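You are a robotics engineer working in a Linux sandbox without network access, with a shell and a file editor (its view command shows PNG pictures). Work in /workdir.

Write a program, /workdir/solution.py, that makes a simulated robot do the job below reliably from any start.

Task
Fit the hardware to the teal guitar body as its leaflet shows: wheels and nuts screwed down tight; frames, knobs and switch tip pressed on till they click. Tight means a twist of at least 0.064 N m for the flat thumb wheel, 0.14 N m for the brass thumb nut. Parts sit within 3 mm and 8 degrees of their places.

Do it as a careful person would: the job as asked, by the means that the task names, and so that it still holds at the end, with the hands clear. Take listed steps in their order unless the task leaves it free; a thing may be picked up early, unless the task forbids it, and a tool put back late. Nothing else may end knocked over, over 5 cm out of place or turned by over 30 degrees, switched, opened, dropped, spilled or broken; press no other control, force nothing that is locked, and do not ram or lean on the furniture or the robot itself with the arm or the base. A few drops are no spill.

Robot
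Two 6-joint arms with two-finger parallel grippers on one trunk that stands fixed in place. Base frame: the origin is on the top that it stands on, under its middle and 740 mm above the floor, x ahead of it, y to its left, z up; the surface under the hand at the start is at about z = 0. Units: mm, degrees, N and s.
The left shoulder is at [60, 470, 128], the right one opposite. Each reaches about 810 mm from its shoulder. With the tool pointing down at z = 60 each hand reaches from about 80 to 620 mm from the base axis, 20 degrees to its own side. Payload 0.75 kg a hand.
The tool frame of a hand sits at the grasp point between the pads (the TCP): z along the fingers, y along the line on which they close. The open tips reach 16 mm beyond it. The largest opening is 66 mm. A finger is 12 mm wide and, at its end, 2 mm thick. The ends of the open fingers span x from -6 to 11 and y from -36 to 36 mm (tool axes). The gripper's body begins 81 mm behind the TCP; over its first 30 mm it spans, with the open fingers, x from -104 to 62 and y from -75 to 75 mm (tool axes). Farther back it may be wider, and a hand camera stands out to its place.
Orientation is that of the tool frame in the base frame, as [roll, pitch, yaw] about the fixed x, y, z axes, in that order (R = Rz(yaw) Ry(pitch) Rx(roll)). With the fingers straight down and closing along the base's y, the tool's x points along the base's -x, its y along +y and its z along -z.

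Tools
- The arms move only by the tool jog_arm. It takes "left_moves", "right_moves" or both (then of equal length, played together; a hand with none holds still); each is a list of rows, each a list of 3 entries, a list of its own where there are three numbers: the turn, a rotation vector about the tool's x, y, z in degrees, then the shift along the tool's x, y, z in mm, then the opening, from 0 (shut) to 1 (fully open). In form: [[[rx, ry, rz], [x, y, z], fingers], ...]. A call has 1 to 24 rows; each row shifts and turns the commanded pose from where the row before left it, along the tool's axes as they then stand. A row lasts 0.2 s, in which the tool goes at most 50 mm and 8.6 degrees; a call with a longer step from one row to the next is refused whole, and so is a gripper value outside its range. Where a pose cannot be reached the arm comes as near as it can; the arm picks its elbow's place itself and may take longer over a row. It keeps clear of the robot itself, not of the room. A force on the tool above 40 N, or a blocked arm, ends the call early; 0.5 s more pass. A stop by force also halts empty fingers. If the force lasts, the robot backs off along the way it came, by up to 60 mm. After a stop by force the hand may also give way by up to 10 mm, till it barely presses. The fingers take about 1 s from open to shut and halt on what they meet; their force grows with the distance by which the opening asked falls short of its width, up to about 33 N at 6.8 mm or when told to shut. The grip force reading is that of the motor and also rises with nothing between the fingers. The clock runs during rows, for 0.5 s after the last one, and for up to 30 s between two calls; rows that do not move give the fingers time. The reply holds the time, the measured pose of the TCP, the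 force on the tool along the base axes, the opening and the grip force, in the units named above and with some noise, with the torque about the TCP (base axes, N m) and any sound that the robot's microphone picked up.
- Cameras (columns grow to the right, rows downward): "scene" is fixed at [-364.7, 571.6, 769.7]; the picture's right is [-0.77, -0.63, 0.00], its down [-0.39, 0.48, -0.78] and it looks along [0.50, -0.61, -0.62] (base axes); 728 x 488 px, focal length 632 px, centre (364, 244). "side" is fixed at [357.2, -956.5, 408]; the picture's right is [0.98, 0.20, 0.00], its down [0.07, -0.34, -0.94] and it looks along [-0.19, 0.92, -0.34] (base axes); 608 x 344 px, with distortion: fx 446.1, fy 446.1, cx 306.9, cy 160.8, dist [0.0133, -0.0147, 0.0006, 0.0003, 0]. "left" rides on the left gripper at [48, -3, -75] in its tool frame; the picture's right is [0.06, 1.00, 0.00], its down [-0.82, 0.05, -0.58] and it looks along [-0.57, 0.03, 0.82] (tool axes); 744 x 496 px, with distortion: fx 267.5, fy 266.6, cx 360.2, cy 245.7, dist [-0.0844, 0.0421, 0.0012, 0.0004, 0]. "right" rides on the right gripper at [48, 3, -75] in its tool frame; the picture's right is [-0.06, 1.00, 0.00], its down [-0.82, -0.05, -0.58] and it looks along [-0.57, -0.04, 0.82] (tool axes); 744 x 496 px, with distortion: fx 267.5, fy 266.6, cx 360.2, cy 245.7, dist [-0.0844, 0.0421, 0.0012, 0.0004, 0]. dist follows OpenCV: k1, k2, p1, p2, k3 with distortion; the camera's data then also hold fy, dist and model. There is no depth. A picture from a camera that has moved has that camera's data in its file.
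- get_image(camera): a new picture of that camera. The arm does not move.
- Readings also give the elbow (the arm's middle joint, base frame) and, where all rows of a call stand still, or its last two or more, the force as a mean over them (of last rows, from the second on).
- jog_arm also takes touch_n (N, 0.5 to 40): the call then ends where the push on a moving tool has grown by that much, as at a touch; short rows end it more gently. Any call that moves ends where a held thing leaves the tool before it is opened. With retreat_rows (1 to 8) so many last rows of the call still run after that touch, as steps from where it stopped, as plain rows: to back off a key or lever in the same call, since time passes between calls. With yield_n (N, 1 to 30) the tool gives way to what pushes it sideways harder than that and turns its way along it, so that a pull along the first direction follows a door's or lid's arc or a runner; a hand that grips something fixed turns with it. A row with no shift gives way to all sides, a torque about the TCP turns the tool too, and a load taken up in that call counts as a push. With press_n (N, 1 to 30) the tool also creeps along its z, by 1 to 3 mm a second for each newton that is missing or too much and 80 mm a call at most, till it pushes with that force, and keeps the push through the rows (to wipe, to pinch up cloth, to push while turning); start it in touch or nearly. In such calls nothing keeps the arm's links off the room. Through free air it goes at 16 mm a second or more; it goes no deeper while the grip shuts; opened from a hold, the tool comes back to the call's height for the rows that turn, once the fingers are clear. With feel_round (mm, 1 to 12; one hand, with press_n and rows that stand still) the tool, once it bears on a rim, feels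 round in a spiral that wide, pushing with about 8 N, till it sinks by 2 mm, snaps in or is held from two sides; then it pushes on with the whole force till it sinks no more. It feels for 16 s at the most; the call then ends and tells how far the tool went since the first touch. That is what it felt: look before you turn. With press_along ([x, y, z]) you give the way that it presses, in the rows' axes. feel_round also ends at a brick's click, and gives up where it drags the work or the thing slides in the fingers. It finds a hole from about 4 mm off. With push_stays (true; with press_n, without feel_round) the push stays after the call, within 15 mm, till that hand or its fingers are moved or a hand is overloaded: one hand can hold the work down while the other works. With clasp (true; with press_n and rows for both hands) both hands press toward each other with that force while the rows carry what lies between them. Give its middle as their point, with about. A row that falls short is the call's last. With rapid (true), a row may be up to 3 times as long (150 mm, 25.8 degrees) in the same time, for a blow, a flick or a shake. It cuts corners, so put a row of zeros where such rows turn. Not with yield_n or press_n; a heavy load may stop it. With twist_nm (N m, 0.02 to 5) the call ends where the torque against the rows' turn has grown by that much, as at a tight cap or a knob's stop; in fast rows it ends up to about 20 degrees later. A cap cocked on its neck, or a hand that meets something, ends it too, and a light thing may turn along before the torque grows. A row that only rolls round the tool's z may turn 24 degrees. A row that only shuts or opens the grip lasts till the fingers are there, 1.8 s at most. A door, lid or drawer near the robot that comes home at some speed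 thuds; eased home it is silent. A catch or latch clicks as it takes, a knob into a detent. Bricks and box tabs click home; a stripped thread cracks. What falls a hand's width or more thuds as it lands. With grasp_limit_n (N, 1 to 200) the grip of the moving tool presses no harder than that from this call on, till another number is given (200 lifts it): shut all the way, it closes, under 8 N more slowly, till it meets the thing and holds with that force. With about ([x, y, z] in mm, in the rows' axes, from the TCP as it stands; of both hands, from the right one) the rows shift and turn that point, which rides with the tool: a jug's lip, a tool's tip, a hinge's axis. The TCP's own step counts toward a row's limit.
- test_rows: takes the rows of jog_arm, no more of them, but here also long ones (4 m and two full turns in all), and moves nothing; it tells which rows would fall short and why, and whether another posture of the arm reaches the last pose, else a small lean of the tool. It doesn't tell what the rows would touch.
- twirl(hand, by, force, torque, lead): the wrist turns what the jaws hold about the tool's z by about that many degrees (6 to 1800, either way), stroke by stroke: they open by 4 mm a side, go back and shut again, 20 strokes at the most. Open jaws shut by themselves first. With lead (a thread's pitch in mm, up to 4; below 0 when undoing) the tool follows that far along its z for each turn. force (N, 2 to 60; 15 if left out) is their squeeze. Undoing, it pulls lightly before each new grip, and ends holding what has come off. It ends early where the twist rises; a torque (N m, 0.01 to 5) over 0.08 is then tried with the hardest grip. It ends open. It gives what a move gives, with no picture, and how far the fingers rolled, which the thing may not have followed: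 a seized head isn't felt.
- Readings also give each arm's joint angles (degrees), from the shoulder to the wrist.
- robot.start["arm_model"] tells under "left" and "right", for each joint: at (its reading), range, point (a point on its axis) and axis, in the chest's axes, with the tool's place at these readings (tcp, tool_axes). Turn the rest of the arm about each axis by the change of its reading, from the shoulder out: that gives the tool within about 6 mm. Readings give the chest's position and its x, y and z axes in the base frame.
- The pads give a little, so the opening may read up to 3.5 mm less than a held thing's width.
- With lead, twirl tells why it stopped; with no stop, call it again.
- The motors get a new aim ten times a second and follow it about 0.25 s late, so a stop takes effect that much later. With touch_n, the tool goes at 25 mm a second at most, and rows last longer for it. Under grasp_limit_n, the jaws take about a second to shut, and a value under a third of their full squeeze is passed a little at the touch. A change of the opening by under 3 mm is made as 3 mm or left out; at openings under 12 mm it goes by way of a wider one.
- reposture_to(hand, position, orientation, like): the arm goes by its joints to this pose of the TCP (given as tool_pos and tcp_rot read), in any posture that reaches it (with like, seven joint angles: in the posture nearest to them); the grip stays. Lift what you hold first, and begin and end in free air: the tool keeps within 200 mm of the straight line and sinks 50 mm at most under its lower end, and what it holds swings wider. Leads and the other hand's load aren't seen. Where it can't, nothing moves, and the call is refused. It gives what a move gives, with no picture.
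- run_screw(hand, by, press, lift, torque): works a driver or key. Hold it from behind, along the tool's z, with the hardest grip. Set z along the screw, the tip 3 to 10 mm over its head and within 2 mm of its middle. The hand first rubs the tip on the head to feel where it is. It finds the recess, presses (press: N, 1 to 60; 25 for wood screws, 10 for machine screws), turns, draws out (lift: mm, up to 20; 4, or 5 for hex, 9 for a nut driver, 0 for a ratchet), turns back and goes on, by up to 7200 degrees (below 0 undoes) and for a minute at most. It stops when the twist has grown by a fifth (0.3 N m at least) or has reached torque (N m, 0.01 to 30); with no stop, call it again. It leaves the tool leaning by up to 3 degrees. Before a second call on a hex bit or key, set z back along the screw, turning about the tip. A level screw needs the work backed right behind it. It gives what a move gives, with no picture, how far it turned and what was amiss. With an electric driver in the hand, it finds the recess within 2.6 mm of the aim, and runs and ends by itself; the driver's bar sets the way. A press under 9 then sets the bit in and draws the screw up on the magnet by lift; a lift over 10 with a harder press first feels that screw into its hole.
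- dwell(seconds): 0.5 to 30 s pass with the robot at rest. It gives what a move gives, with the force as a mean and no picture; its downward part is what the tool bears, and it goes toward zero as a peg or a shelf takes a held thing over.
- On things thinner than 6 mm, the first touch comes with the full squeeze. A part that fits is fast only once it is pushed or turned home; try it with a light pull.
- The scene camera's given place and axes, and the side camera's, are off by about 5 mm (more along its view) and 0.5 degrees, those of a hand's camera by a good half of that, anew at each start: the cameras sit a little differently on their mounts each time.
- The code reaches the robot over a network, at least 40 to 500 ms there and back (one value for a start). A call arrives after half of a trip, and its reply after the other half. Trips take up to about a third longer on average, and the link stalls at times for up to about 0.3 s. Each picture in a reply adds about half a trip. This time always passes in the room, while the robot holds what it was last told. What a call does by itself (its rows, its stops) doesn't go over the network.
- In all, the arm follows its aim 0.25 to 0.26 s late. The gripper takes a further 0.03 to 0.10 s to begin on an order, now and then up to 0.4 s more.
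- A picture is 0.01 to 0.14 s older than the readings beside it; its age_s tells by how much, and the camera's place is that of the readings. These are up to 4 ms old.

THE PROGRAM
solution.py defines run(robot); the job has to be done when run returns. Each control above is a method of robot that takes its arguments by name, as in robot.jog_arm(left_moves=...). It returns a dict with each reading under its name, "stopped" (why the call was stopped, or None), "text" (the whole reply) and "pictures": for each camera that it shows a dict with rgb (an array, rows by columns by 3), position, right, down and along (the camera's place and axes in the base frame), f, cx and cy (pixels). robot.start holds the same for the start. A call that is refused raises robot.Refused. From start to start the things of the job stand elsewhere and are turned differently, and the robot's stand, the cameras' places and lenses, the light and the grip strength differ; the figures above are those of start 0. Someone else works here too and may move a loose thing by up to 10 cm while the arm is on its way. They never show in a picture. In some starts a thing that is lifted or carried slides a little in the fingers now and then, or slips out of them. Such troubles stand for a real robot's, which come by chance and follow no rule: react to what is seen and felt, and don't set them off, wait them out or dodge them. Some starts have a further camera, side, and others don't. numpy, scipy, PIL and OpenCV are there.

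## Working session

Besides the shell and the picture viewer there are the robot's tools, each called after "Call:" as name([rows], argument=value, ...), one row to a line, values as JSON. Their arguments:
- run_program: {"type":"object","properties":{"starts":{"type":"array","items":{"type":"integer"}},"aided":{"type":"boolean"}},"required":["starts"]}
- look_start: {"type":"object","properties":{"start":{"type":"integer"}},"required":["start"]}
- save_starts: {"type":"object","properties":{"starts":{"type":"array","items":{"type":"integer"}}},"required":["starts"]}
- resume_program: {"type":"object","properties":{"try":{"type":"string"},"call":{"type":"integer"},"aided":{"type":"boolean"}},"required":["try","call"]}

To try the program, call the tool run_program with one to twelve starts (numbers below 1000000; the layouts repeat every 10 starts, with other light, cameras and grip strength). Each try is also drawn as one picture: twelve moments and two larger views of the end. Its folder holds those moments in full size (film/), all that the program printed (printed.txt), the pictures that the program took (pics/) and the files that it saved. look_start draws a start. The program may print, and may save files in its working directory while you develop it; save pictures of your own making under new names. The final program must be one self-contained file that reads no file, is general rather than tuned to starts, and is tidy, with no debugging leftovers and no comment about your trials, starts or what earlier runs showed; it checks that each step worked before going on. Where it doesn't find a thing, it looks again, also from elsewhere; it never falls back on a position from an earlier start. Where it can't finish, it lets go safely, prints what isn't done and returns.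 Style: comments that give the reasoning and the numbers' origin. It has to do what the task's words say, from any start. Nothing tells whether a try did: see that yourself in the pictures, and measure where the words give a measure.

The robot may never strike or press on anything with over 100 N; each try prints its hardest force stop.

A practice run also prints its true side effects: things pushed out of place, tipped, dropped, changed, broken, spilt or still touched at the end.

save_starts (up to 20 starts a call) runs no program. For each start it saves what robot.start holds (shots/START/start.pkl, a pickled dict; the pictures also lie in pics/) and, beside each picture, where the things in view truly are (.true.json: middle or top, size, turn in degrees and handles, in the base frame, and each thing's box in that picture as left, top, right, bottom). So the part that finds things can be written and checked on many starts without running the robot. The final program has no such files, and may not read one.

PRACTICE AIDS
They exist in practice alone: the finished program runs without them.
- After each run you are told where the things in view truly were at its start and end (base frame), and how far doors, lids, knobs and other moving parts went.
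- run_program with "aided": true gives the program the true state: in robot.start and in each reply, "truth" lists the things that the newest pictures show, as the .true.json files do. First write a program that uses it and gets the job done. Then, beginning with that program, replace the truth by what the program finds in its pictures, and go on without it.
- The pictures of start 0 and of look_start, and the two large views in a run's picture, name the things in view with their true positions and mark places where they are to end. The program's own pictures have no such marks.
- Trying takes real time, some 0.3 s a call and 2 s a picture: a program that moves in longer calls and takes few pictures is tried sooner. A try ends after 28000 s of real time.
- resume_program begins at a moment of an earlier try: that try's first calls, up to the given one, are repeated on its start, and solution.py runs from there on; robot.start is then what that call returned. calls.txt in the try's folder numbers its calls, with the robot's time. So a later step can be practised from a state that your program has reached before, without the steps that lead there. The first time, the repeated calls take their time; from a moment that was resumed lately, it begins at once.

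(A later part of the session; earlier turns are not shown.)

View /workdir/tmp/tips.png

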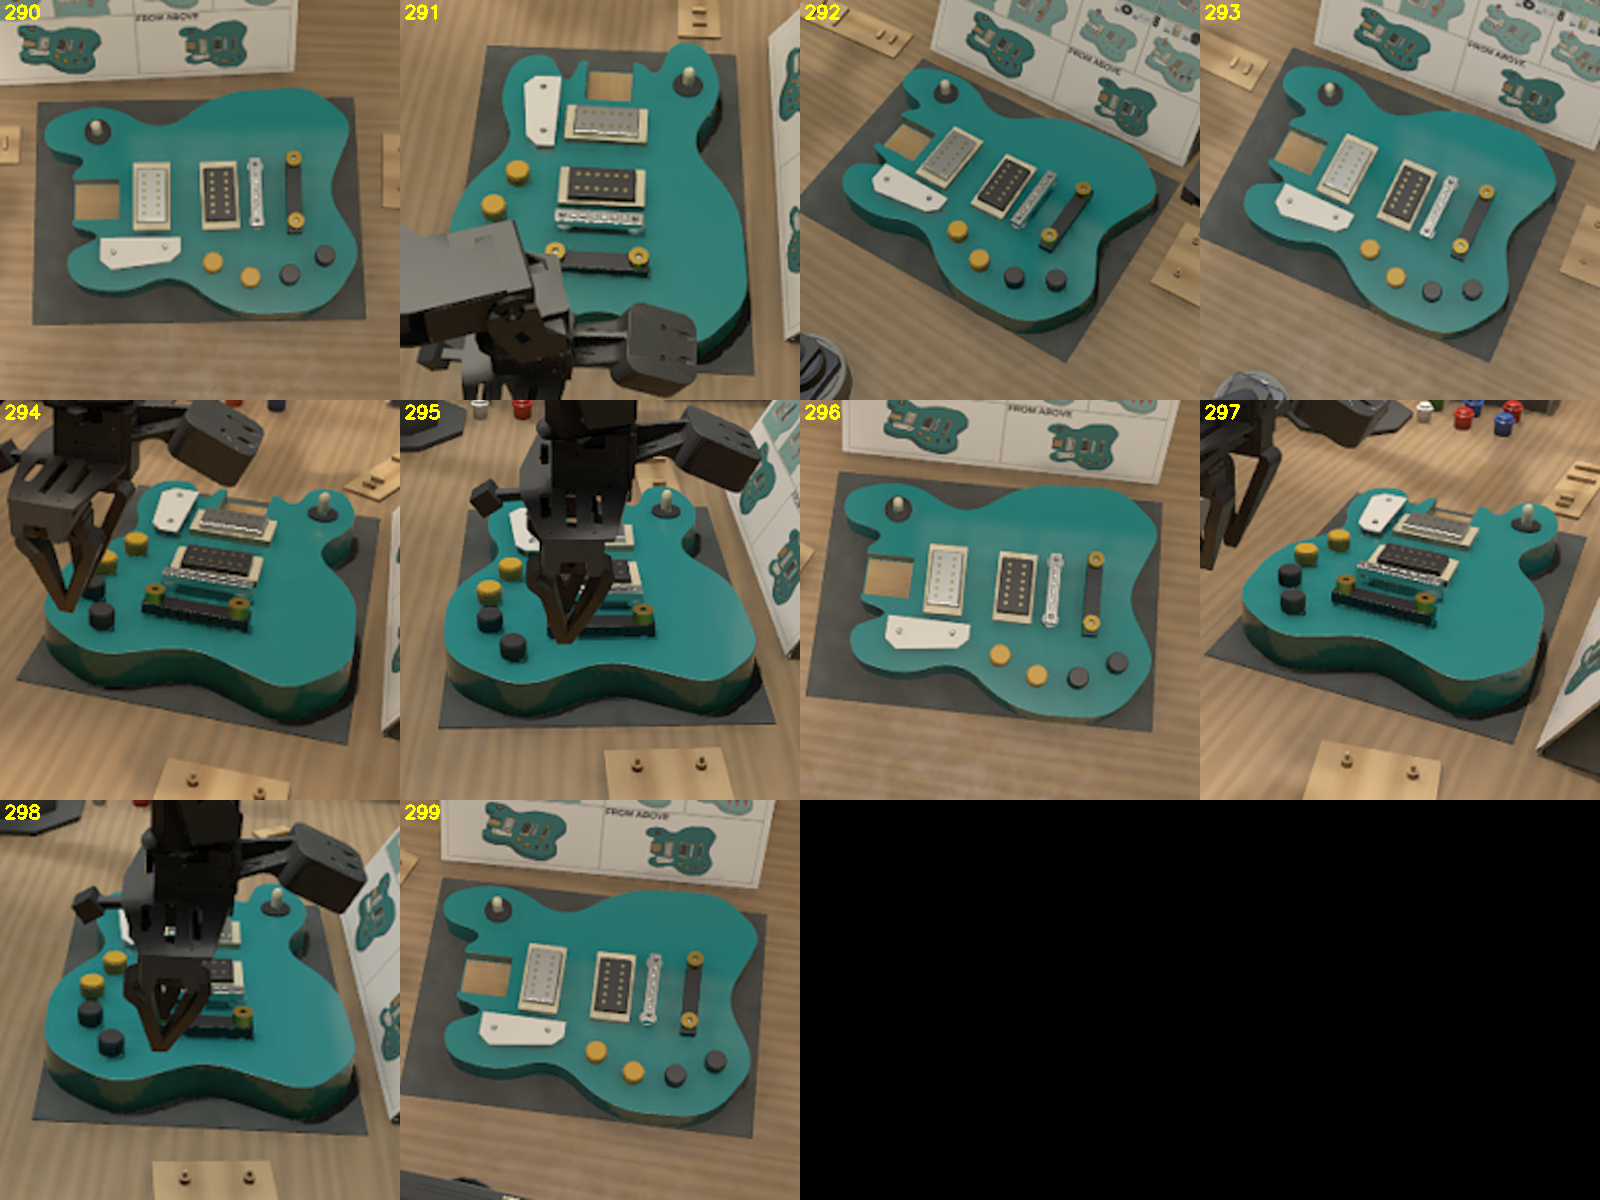

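View /workdir/runs/057_start295/film.png

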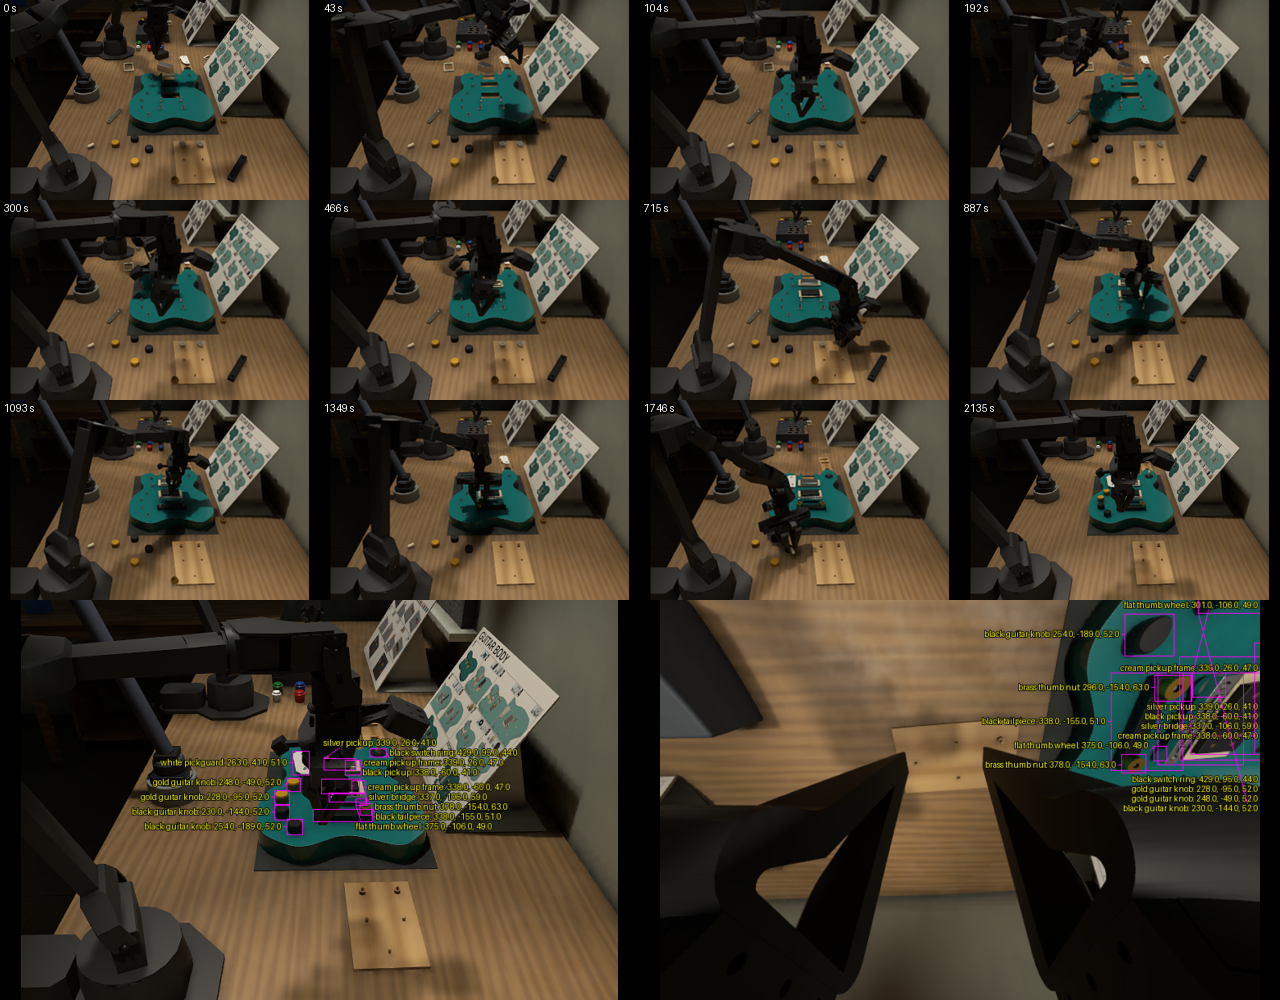

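```bash
cd /workdir; ls runs/057_start290; head -5 runs/057_start290/calls.txt; cat tmp/tips.py
```

```text
calls.txt
film
film.png
pics
printed.txt
solution.py
1 1.1 s dwell
2 1.2 s get_image
3 2.5 s dwell
4 2.6 s get_image
5 2.9 s get_image
import sys,glob,cv2,numpy as np
out=[]
for run in sys.argv[1:]:
    im=cv2.imread(sorted(glob.glob(f'runs/{run}/film/*.png'))[-1]); f=im.astype(float)+3
    m=((f[...,1]>1.6*f[...,2])&(f[...,0]>1.4*f[...,2])).astype(np.uint8)
    m=cv2.morphologyEx(m,cv2.MORPH_OPEN,np.ones((3,3))); m=cv2.dilate(m,np.ones((7,7)))
    n,l,st,_=cv2.connectedComponentsWithStats(m); x,y,w,h=st[1+st[1:,4].argmax(),:4]
    r=int(max(w,h)*0.62); b=np.pad(im,((r,r),(r,r),(0,0))); cx,cy=x+w//2+r,y+h//2+r
    t=cv2.resize(b[cy-r:cy+r,cx-r:cx+r],(400,400),interpolation=cv2.INTER_CUBIC)
    t=(255*(t/255.)**0.7).astype(np.uint8); cv2.putText(t,run[-3:],(4,18),0,0.6,(0,255,255),2); out.append(t)
while len(out)%4: out.append(0*out[0])
cv2.imwrite('tmp/tips.png',np.vstack([np.hstack(out[i:i+4]) for i in range(0,len(out),4)]))
```

```bash
cd /workdir; cat tmp/span.py; cat tmp/episodes.py; cmp solution.py runs/057_start290/solution.py && echo same; grep -n -i '\btrial\|\btries\b\|\brun 0\|start [0-9]\|earlier\|practice\|debug\|TODO\|XXX\|aided\|was seen\|showed\|measured\|observed\|turned out' solution.py; grep -n 'print(' solution.py; sed -n 1,60p solution.py
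```

```text
import sys,cv2,numpy as np
sys.path.insert(0,'tmp')
from episodes import episodes
run,a,b=sys.argv[1],float(sys.argv[2]),float(sys.argv[3]); n=int(sys.argv[4]) if len(sys.argv)>4 else 20
P,calls,_=episodes(run)
P=[p for p in P if a<=calls[p[0]][0]<=b]
print([(p[0],int(calls[p[0]][0]),p[1][0],tuple(int(v) for v in p[2])) for p in P])
if len(P)>n: P=[P[int(i)] for i in np.linspace(0,len(P)-1,n)]
T=[]
for p in P:
    im=cv2.imread(p[4])[20:400,110:610]; im=cv2.resize(im,(400,304),interpolation=cv2.INTER_AREA)
    cv2.putText(im,'%d %ds %s'%(p[0],calls[p[0]][0],p[4].split('/')[-1][:-4]),(4,16),0,0.55,(0,255,255),2); T.append(im)
while len(T)%4: T.append(T[0]*0)
cv2.imwrite(sys.argv[5] if len(sys.argv)>5 else 'tmp/span.png',np.vstack([np.hstack(T[i:i+4]) for i in range(0,len(T),4)]))
import sys,glob,json,numpy as np
def episodes(run):
    P=[]
    for f in glob.glob(f'runs/{run}/pics/*.json'):
        n,side=f.split('/')[-1][:-5].split('_')[:2]
        if side in('left','right') and 'true' not in f:
            d=json.load(open(f)); P.append((int(n),side,np.array(d['position']),np.array(d['along']),f[:-5]+'.png'))
    P.sort(key=lambda p:p[0])
    calls={int(l.split()[0]):(float(l.split()[1]),l.split()[3]) for l in open(f'runs/{run}/calls.txt')}
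    nums=sorted({int(f.split('/')[-1].split('_')[0]) for f in glob.glob(f'runs/{run}/pics/*.json')}-{0})
    gets=[k for k,c in calls.items() if c[1]=='get_image']; assert len(nums)==len(gets),(len(nums),len(gets))
    to=dict(zip(nums,gets)); P=[(to[p[0]],)+p[1:] for p in P if p[0]]
    high=[p[2][2]>180 and p[3][2]<-0.6 for p in P]
    # the first close look ends the opening scan
    first=next(i for i,p in enumerate(P) if i>30 and p[2][2]<150)
    i=first; out=[]
    while i<len(P):
        j=i
        while j<len(P) and high[j] and (j==i or np.linalg.norm(P[j][2]-P[j-1][2])>25): j+=1
        if j-i>=4: out.append((i,j))
        i=max(j,i+1)
    return P,calls,out
if __name__=='__main__':
    for run in sys.argv[1:]:
        P,calls,out=episodes(run)
        for i,j in out:
            jogs=sum(calls[k][1]=='jog_arm' for k in range(P[i-1][0],P[i][0]))
            print(run[-3:],'t=%4.0f'%calls[P[i][0]][0],'views',j-i,'around',np.round(np.mean([p[2][:2] for p in P[i:i+5]],0)),'| before:',[tuple(int(v) for v in p[2]) for p in P[i-2:i]],'jogs',jogs,'| after',tuple(int(v) for v in P[j][2]))
same
241:# All sizes were measured from hand-camera pictures.  The body's frame has its origin on the
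696:# Friction lets each joint trail its aim by about this much (measured by turning back).
706:    """A step did not work; the message says what was seen or felt."""
2444:        Part and place are measured in one picture, so the arm's own errors drop out.
2721:            print(f"Stopped at the {steps[0].kind.name}: {trouble}.")
2722:            print("Not fitted:", ", ".join(step.kind.name for step in steps))
2726:            print(f"The hand is not clear: {trouble}.")
"""Fit the hardware to the guitar body, in the order of its leaflet.

Units are mm, N and radians; poses are 4x4 matrices in the base frame.
"""
import re
from collections import namedtuple
from copy import copy
from functools import cached_property, lru_cache
from itertools import product

import cv2
import numpy as np
from scipy.interpolate import CubicSpline
from scipy.spatial.transform import Rotation

DEG = np.pi / 180
inv = np.linalg.inv
norm = np.linalg.norm


# ---------------------------------------------------------------- poses

def pose(rotation=None, position=(0, 0, 0)):
    T = np.eye(4)
    if rotation is not None:
        T[:3, :3] = rotation
    T[:3, 3] = position
    return T


def shift(x=0.0, y=0.0, z=0.0):
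    return pose(None, (x, y, z))


def turn(axis, angle):
    """Rotation about the x, y or z axis (0, 1, 2)."""
    i, j = (axis + 1) % 3, (axis + 2) % 3
    T = np.eye(4)
    T[i, i] = T[j, j] = np.cos(angle)
    T[j, i] = np.sin(angle)
    T[i, j] = -T[j, i]
    return T


def from_vector(v):
    """Pose from a shift and a rotation vector."""
    return pose(cv2.Rodrigues(np.array(v[3:], float))[0], v[:3])


def to_vector(T):
    return np.r_[T[:3, 3], Rotation.from_matrix(T[:3, :3]).as_rotvec()]


def apply(T, points):
    return np.asarray(points, float) @ T[:3, :3].T + T[:3, 3]


def wrap(angle, period=2 * np.pi):
    return (angle + period / 2) % period - period / 2
```

```bash
cd /workdir; python3 tmp/span.py 057_start290 1395 1530 20; cp tmp/span.png tmp/span_a.png; python3 tmp/span.py 057_start293 1015 1130 20; cp tmp/span.png tmp/span_b.png; python3 tmp/span.py 057_start298 1225 1330 20; cp tmp/span.png tmp/span_c.png
```

```text
[(1203, 1399, 'r', (253, -310, 144)), (1206, 1401, 'r', (254, -312, 129)), (1213, 1408, 'r', (253, -312, 136)), (1215, 1412, 'r', (136, 11, 135)), (1228, 1432, 'l', (134, -5, 138)), (1231, 1435, 'l', (176, 19, 208)), (1234, 1438, 'l', (120, 53, 208)), (1237, 1441, 'l', (107, 6, 214)), (1240, 1444, 'l', (158, -52, 211)), (1243, 1446, 'l', (156, 3, 208)), (1252, 1460, 'l', (241, -47, 127)), (1258, 1474, 'r', (209, -3, 232)), (1261, 1477, 'r', (159, 29, 236)), (1264, 1479, 'r', (145, -20, 233)), (1267, 1483, 'r', (161, -53, 239)), (1270, 1486, 'r', (157, -20, 238)), (1274, 1499, 'l', (118, 44, 139)), (1277, 1501, 'l', (118, 43, 125)), (1287, 1516, 'l', (438, 113, 198)), (1289, 1518, 'l', (442, 112, 185)), (1291, 1520, 'l', (441, 112, 176))]
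[(791, 1025, 'l', (264, 81, 164)), (796, 1033, 'r', (282, -374, 135)), (799, 1035, 'r', (280, -366, 114)), (811, 1049, 'r', (304, -364, 210)), (814, 1051, 'r', (248, -330, 214)), (817, 1053, 'r', (205, -399, 215)), (820, 1056, 'r', (256, -415, 214)), (823, 1059, 'r', (249, -383, 214)), (826, 1071, 'r', (267, -335, 136)), (829, 1074, 'r', (304, -364, 213)), (832, 1077, 'r', (247, -331, 213)), (835, 1079, 'r', (205, -397, 215)), (838, 1082, 'r', (254, -414, 214)), (841, 1084, 'r', (249, -382, 214)), (844, 1098, 'r', (304, -417, 139)), (847, 1106, 'r', (322, -474, 68)), (850, 1115, 'r', (299, -414, 138)), (853, 1116, 'r', (298, -420, 117)), (861, 1125, 'r', (298, -421, 122))]
[(925, 1239, 'l', (262, 93, 174)), (930, 1255, 'r', (578, -340, 57)), (934, 1269, 'r', (473, -262, 141)), (937, 1272, 'r', (485, -240, 199)), (940, 1276, 'r', (432, -213, 201)), (943, 1278, 'r', (427, -282, 207)), (946, 1282, 'r', (477, -294, 212)), (949, 1284, 'r', (469, -252, 209)), (953, 1301, 'r', (576, -338, 56)), (957, 1317, 'r', (515, -304, 142)), (960, 1319, 'r', (520, -310, 119)), (967, 1325, 'r', (516, -310, 122)), (969, 1329, 'r', (451, -312, 137))]
```

View /workdir/tmp/span_a.png

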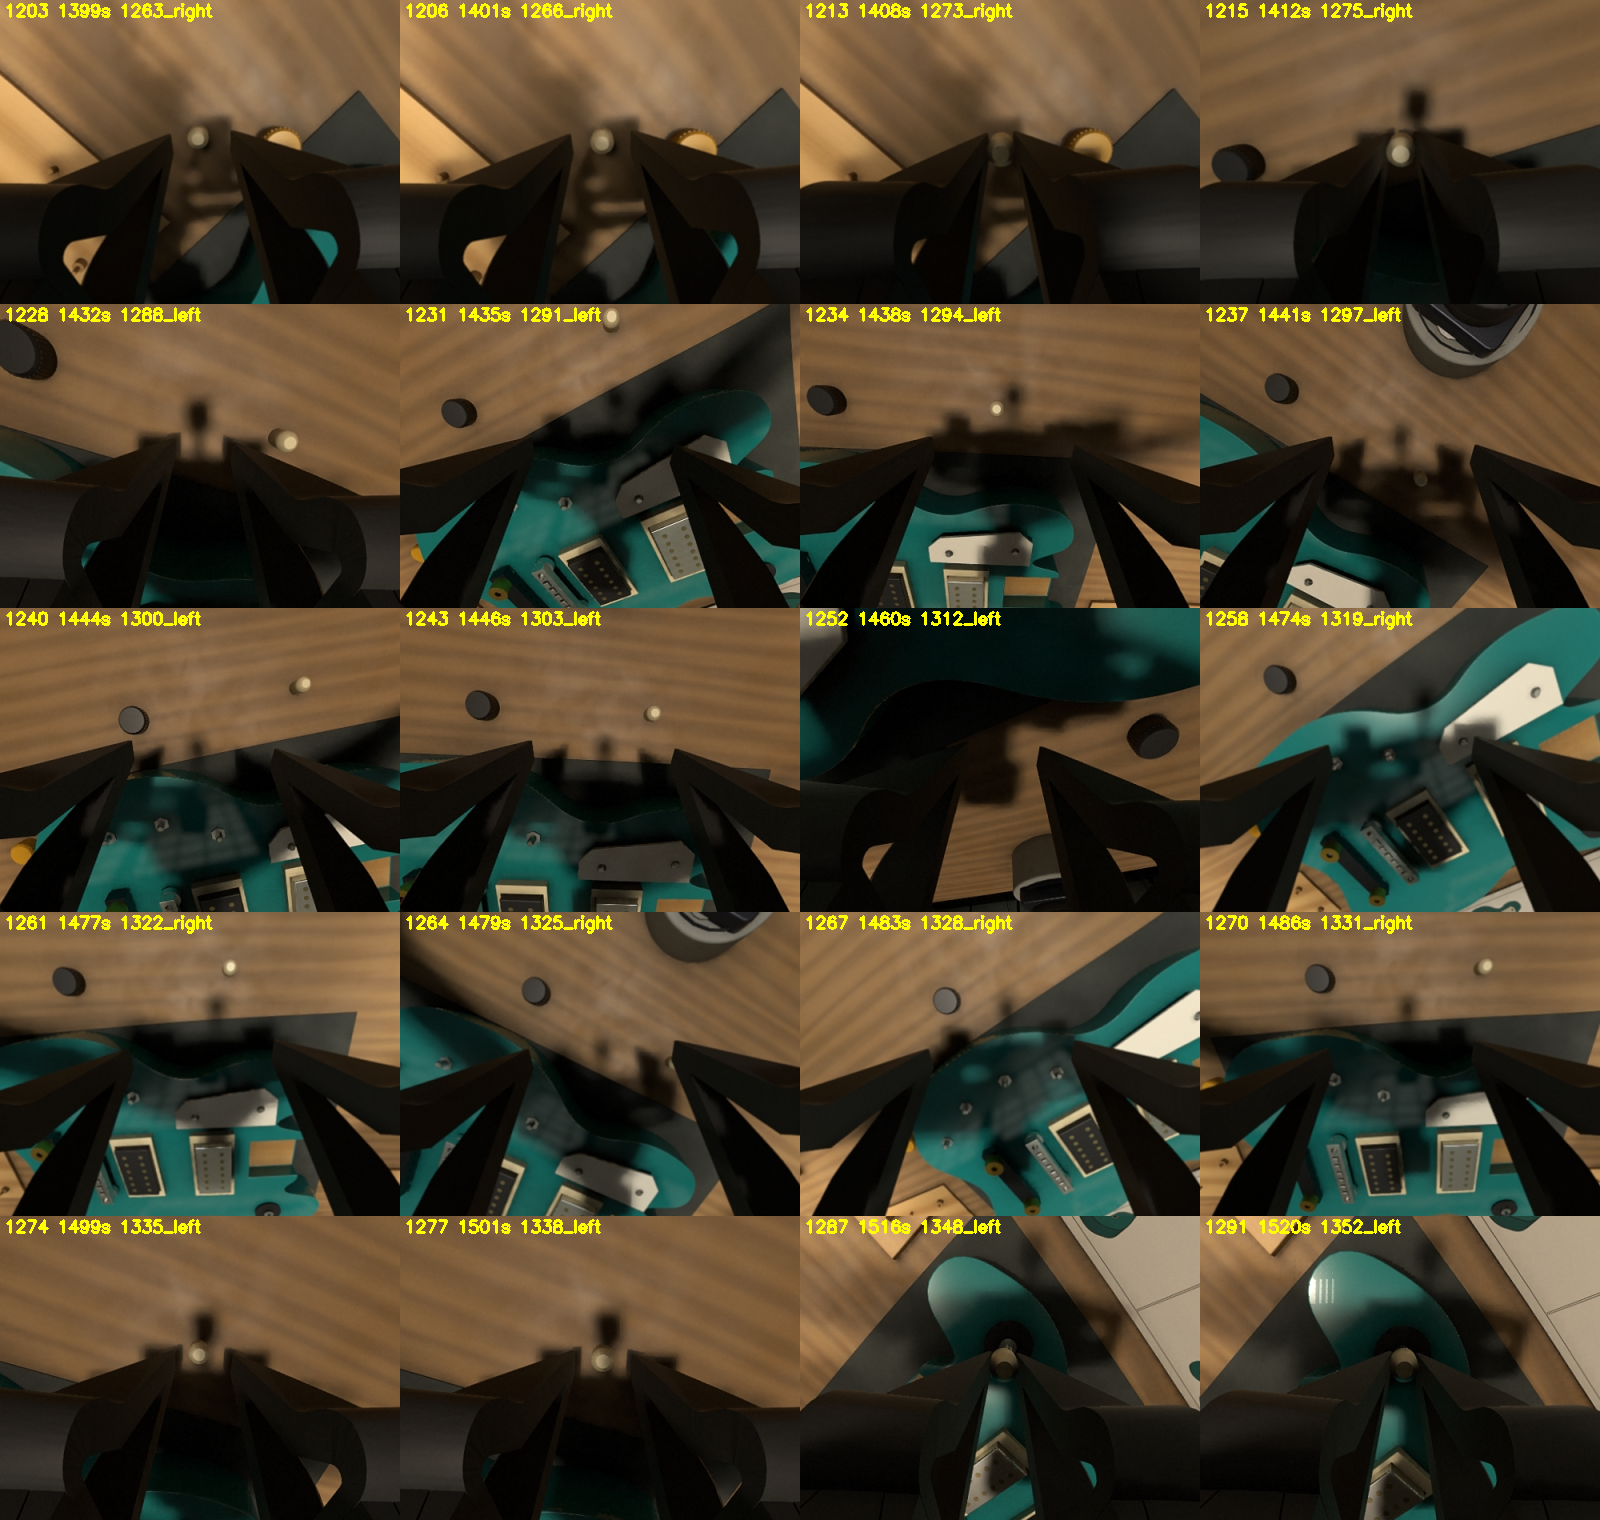

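View /workdir/tmp/span_b.png

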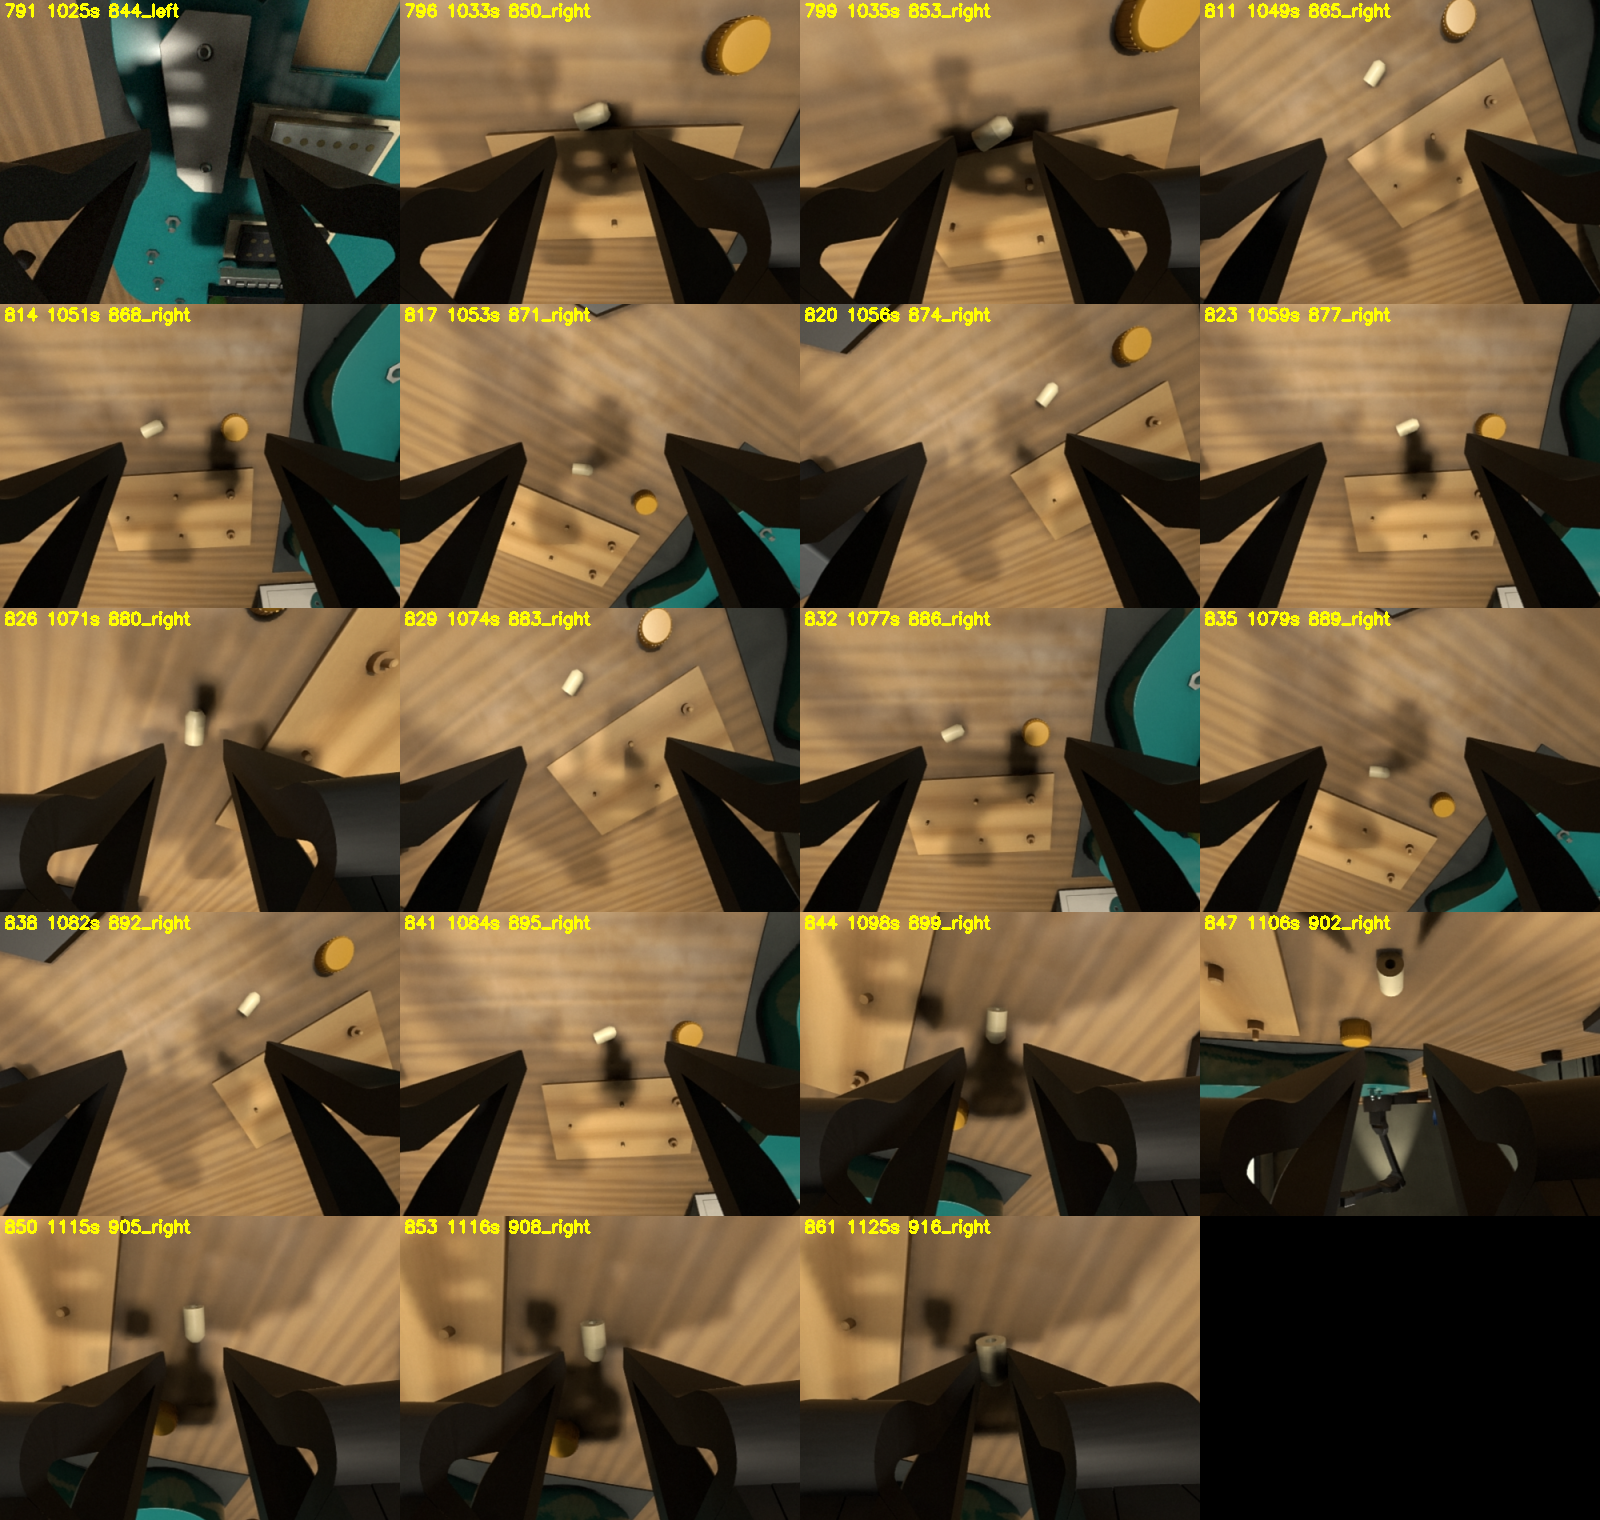

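View /workdir/tmp/span_c.png

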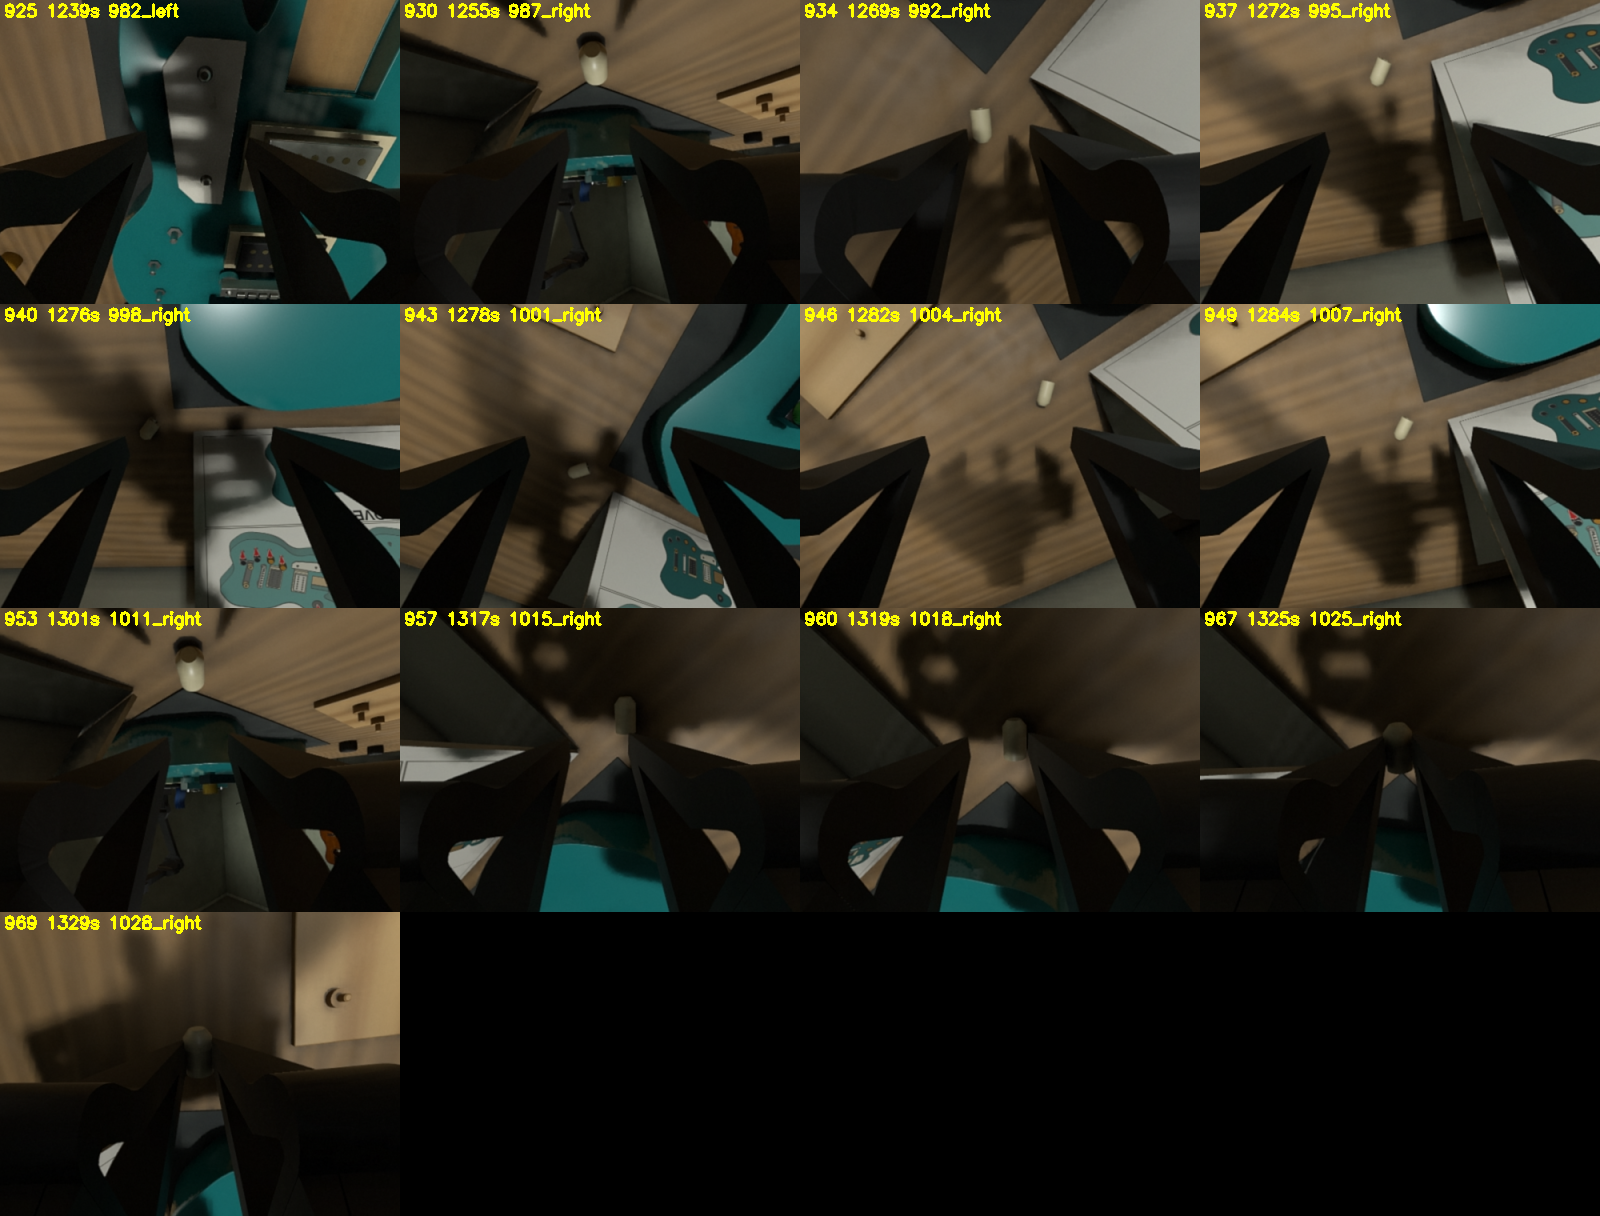

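```bash
cd /workdir; python3 tmp/span.py 057_start294 735 800 8 tmp/span_a.png; python3 tmp/span.py 057_start297 825 885 8 tmp/span_b.png; python3 -c "
import cv2,numpy as np
cv2.imwrite('tmp/span.png',np.vstack([cv2.imread('tmp/span_a.png'),cv2.imread('tmp/span_b.png')]))"
```

```text
[(452, 754, 'r', (294, -152, 172)), (455, 758, 'r', (253, -309, 136)), (458, 763, 'r', (309, -273, 212)), (461, 767, 'r', (258, -241, 212)), (464, 770, 'r', (212, -310, 214)), (467, 775, 'r', (259, -322, 209)), (470, 779, 'r', (255, -292, 210)), (473, 791, 'r', (253, -381, 133)), (476, 793, 'r', (253, -381, 115))]
[(657, 849, 'r', (62, -215, 146)), (660, 851, 'r', (98, -209, 217)), (663, 854, 'r', (82, -174, 220)), (666, 856, 'r', (64, -203, 218)), (669, 859, 'r', (78, -277, 223)), (672, 861, 'r', (82, -225, 220)), (675, 869, 'r', (103, -198, 138)), (678, 870, 'r', (102, -199, 121)), (686, 879, 'r', (350, -183, 194)), (688, 881, 'r', (352, -184, 179)), (690, 882, 'r', (351, -185, 173))]
```

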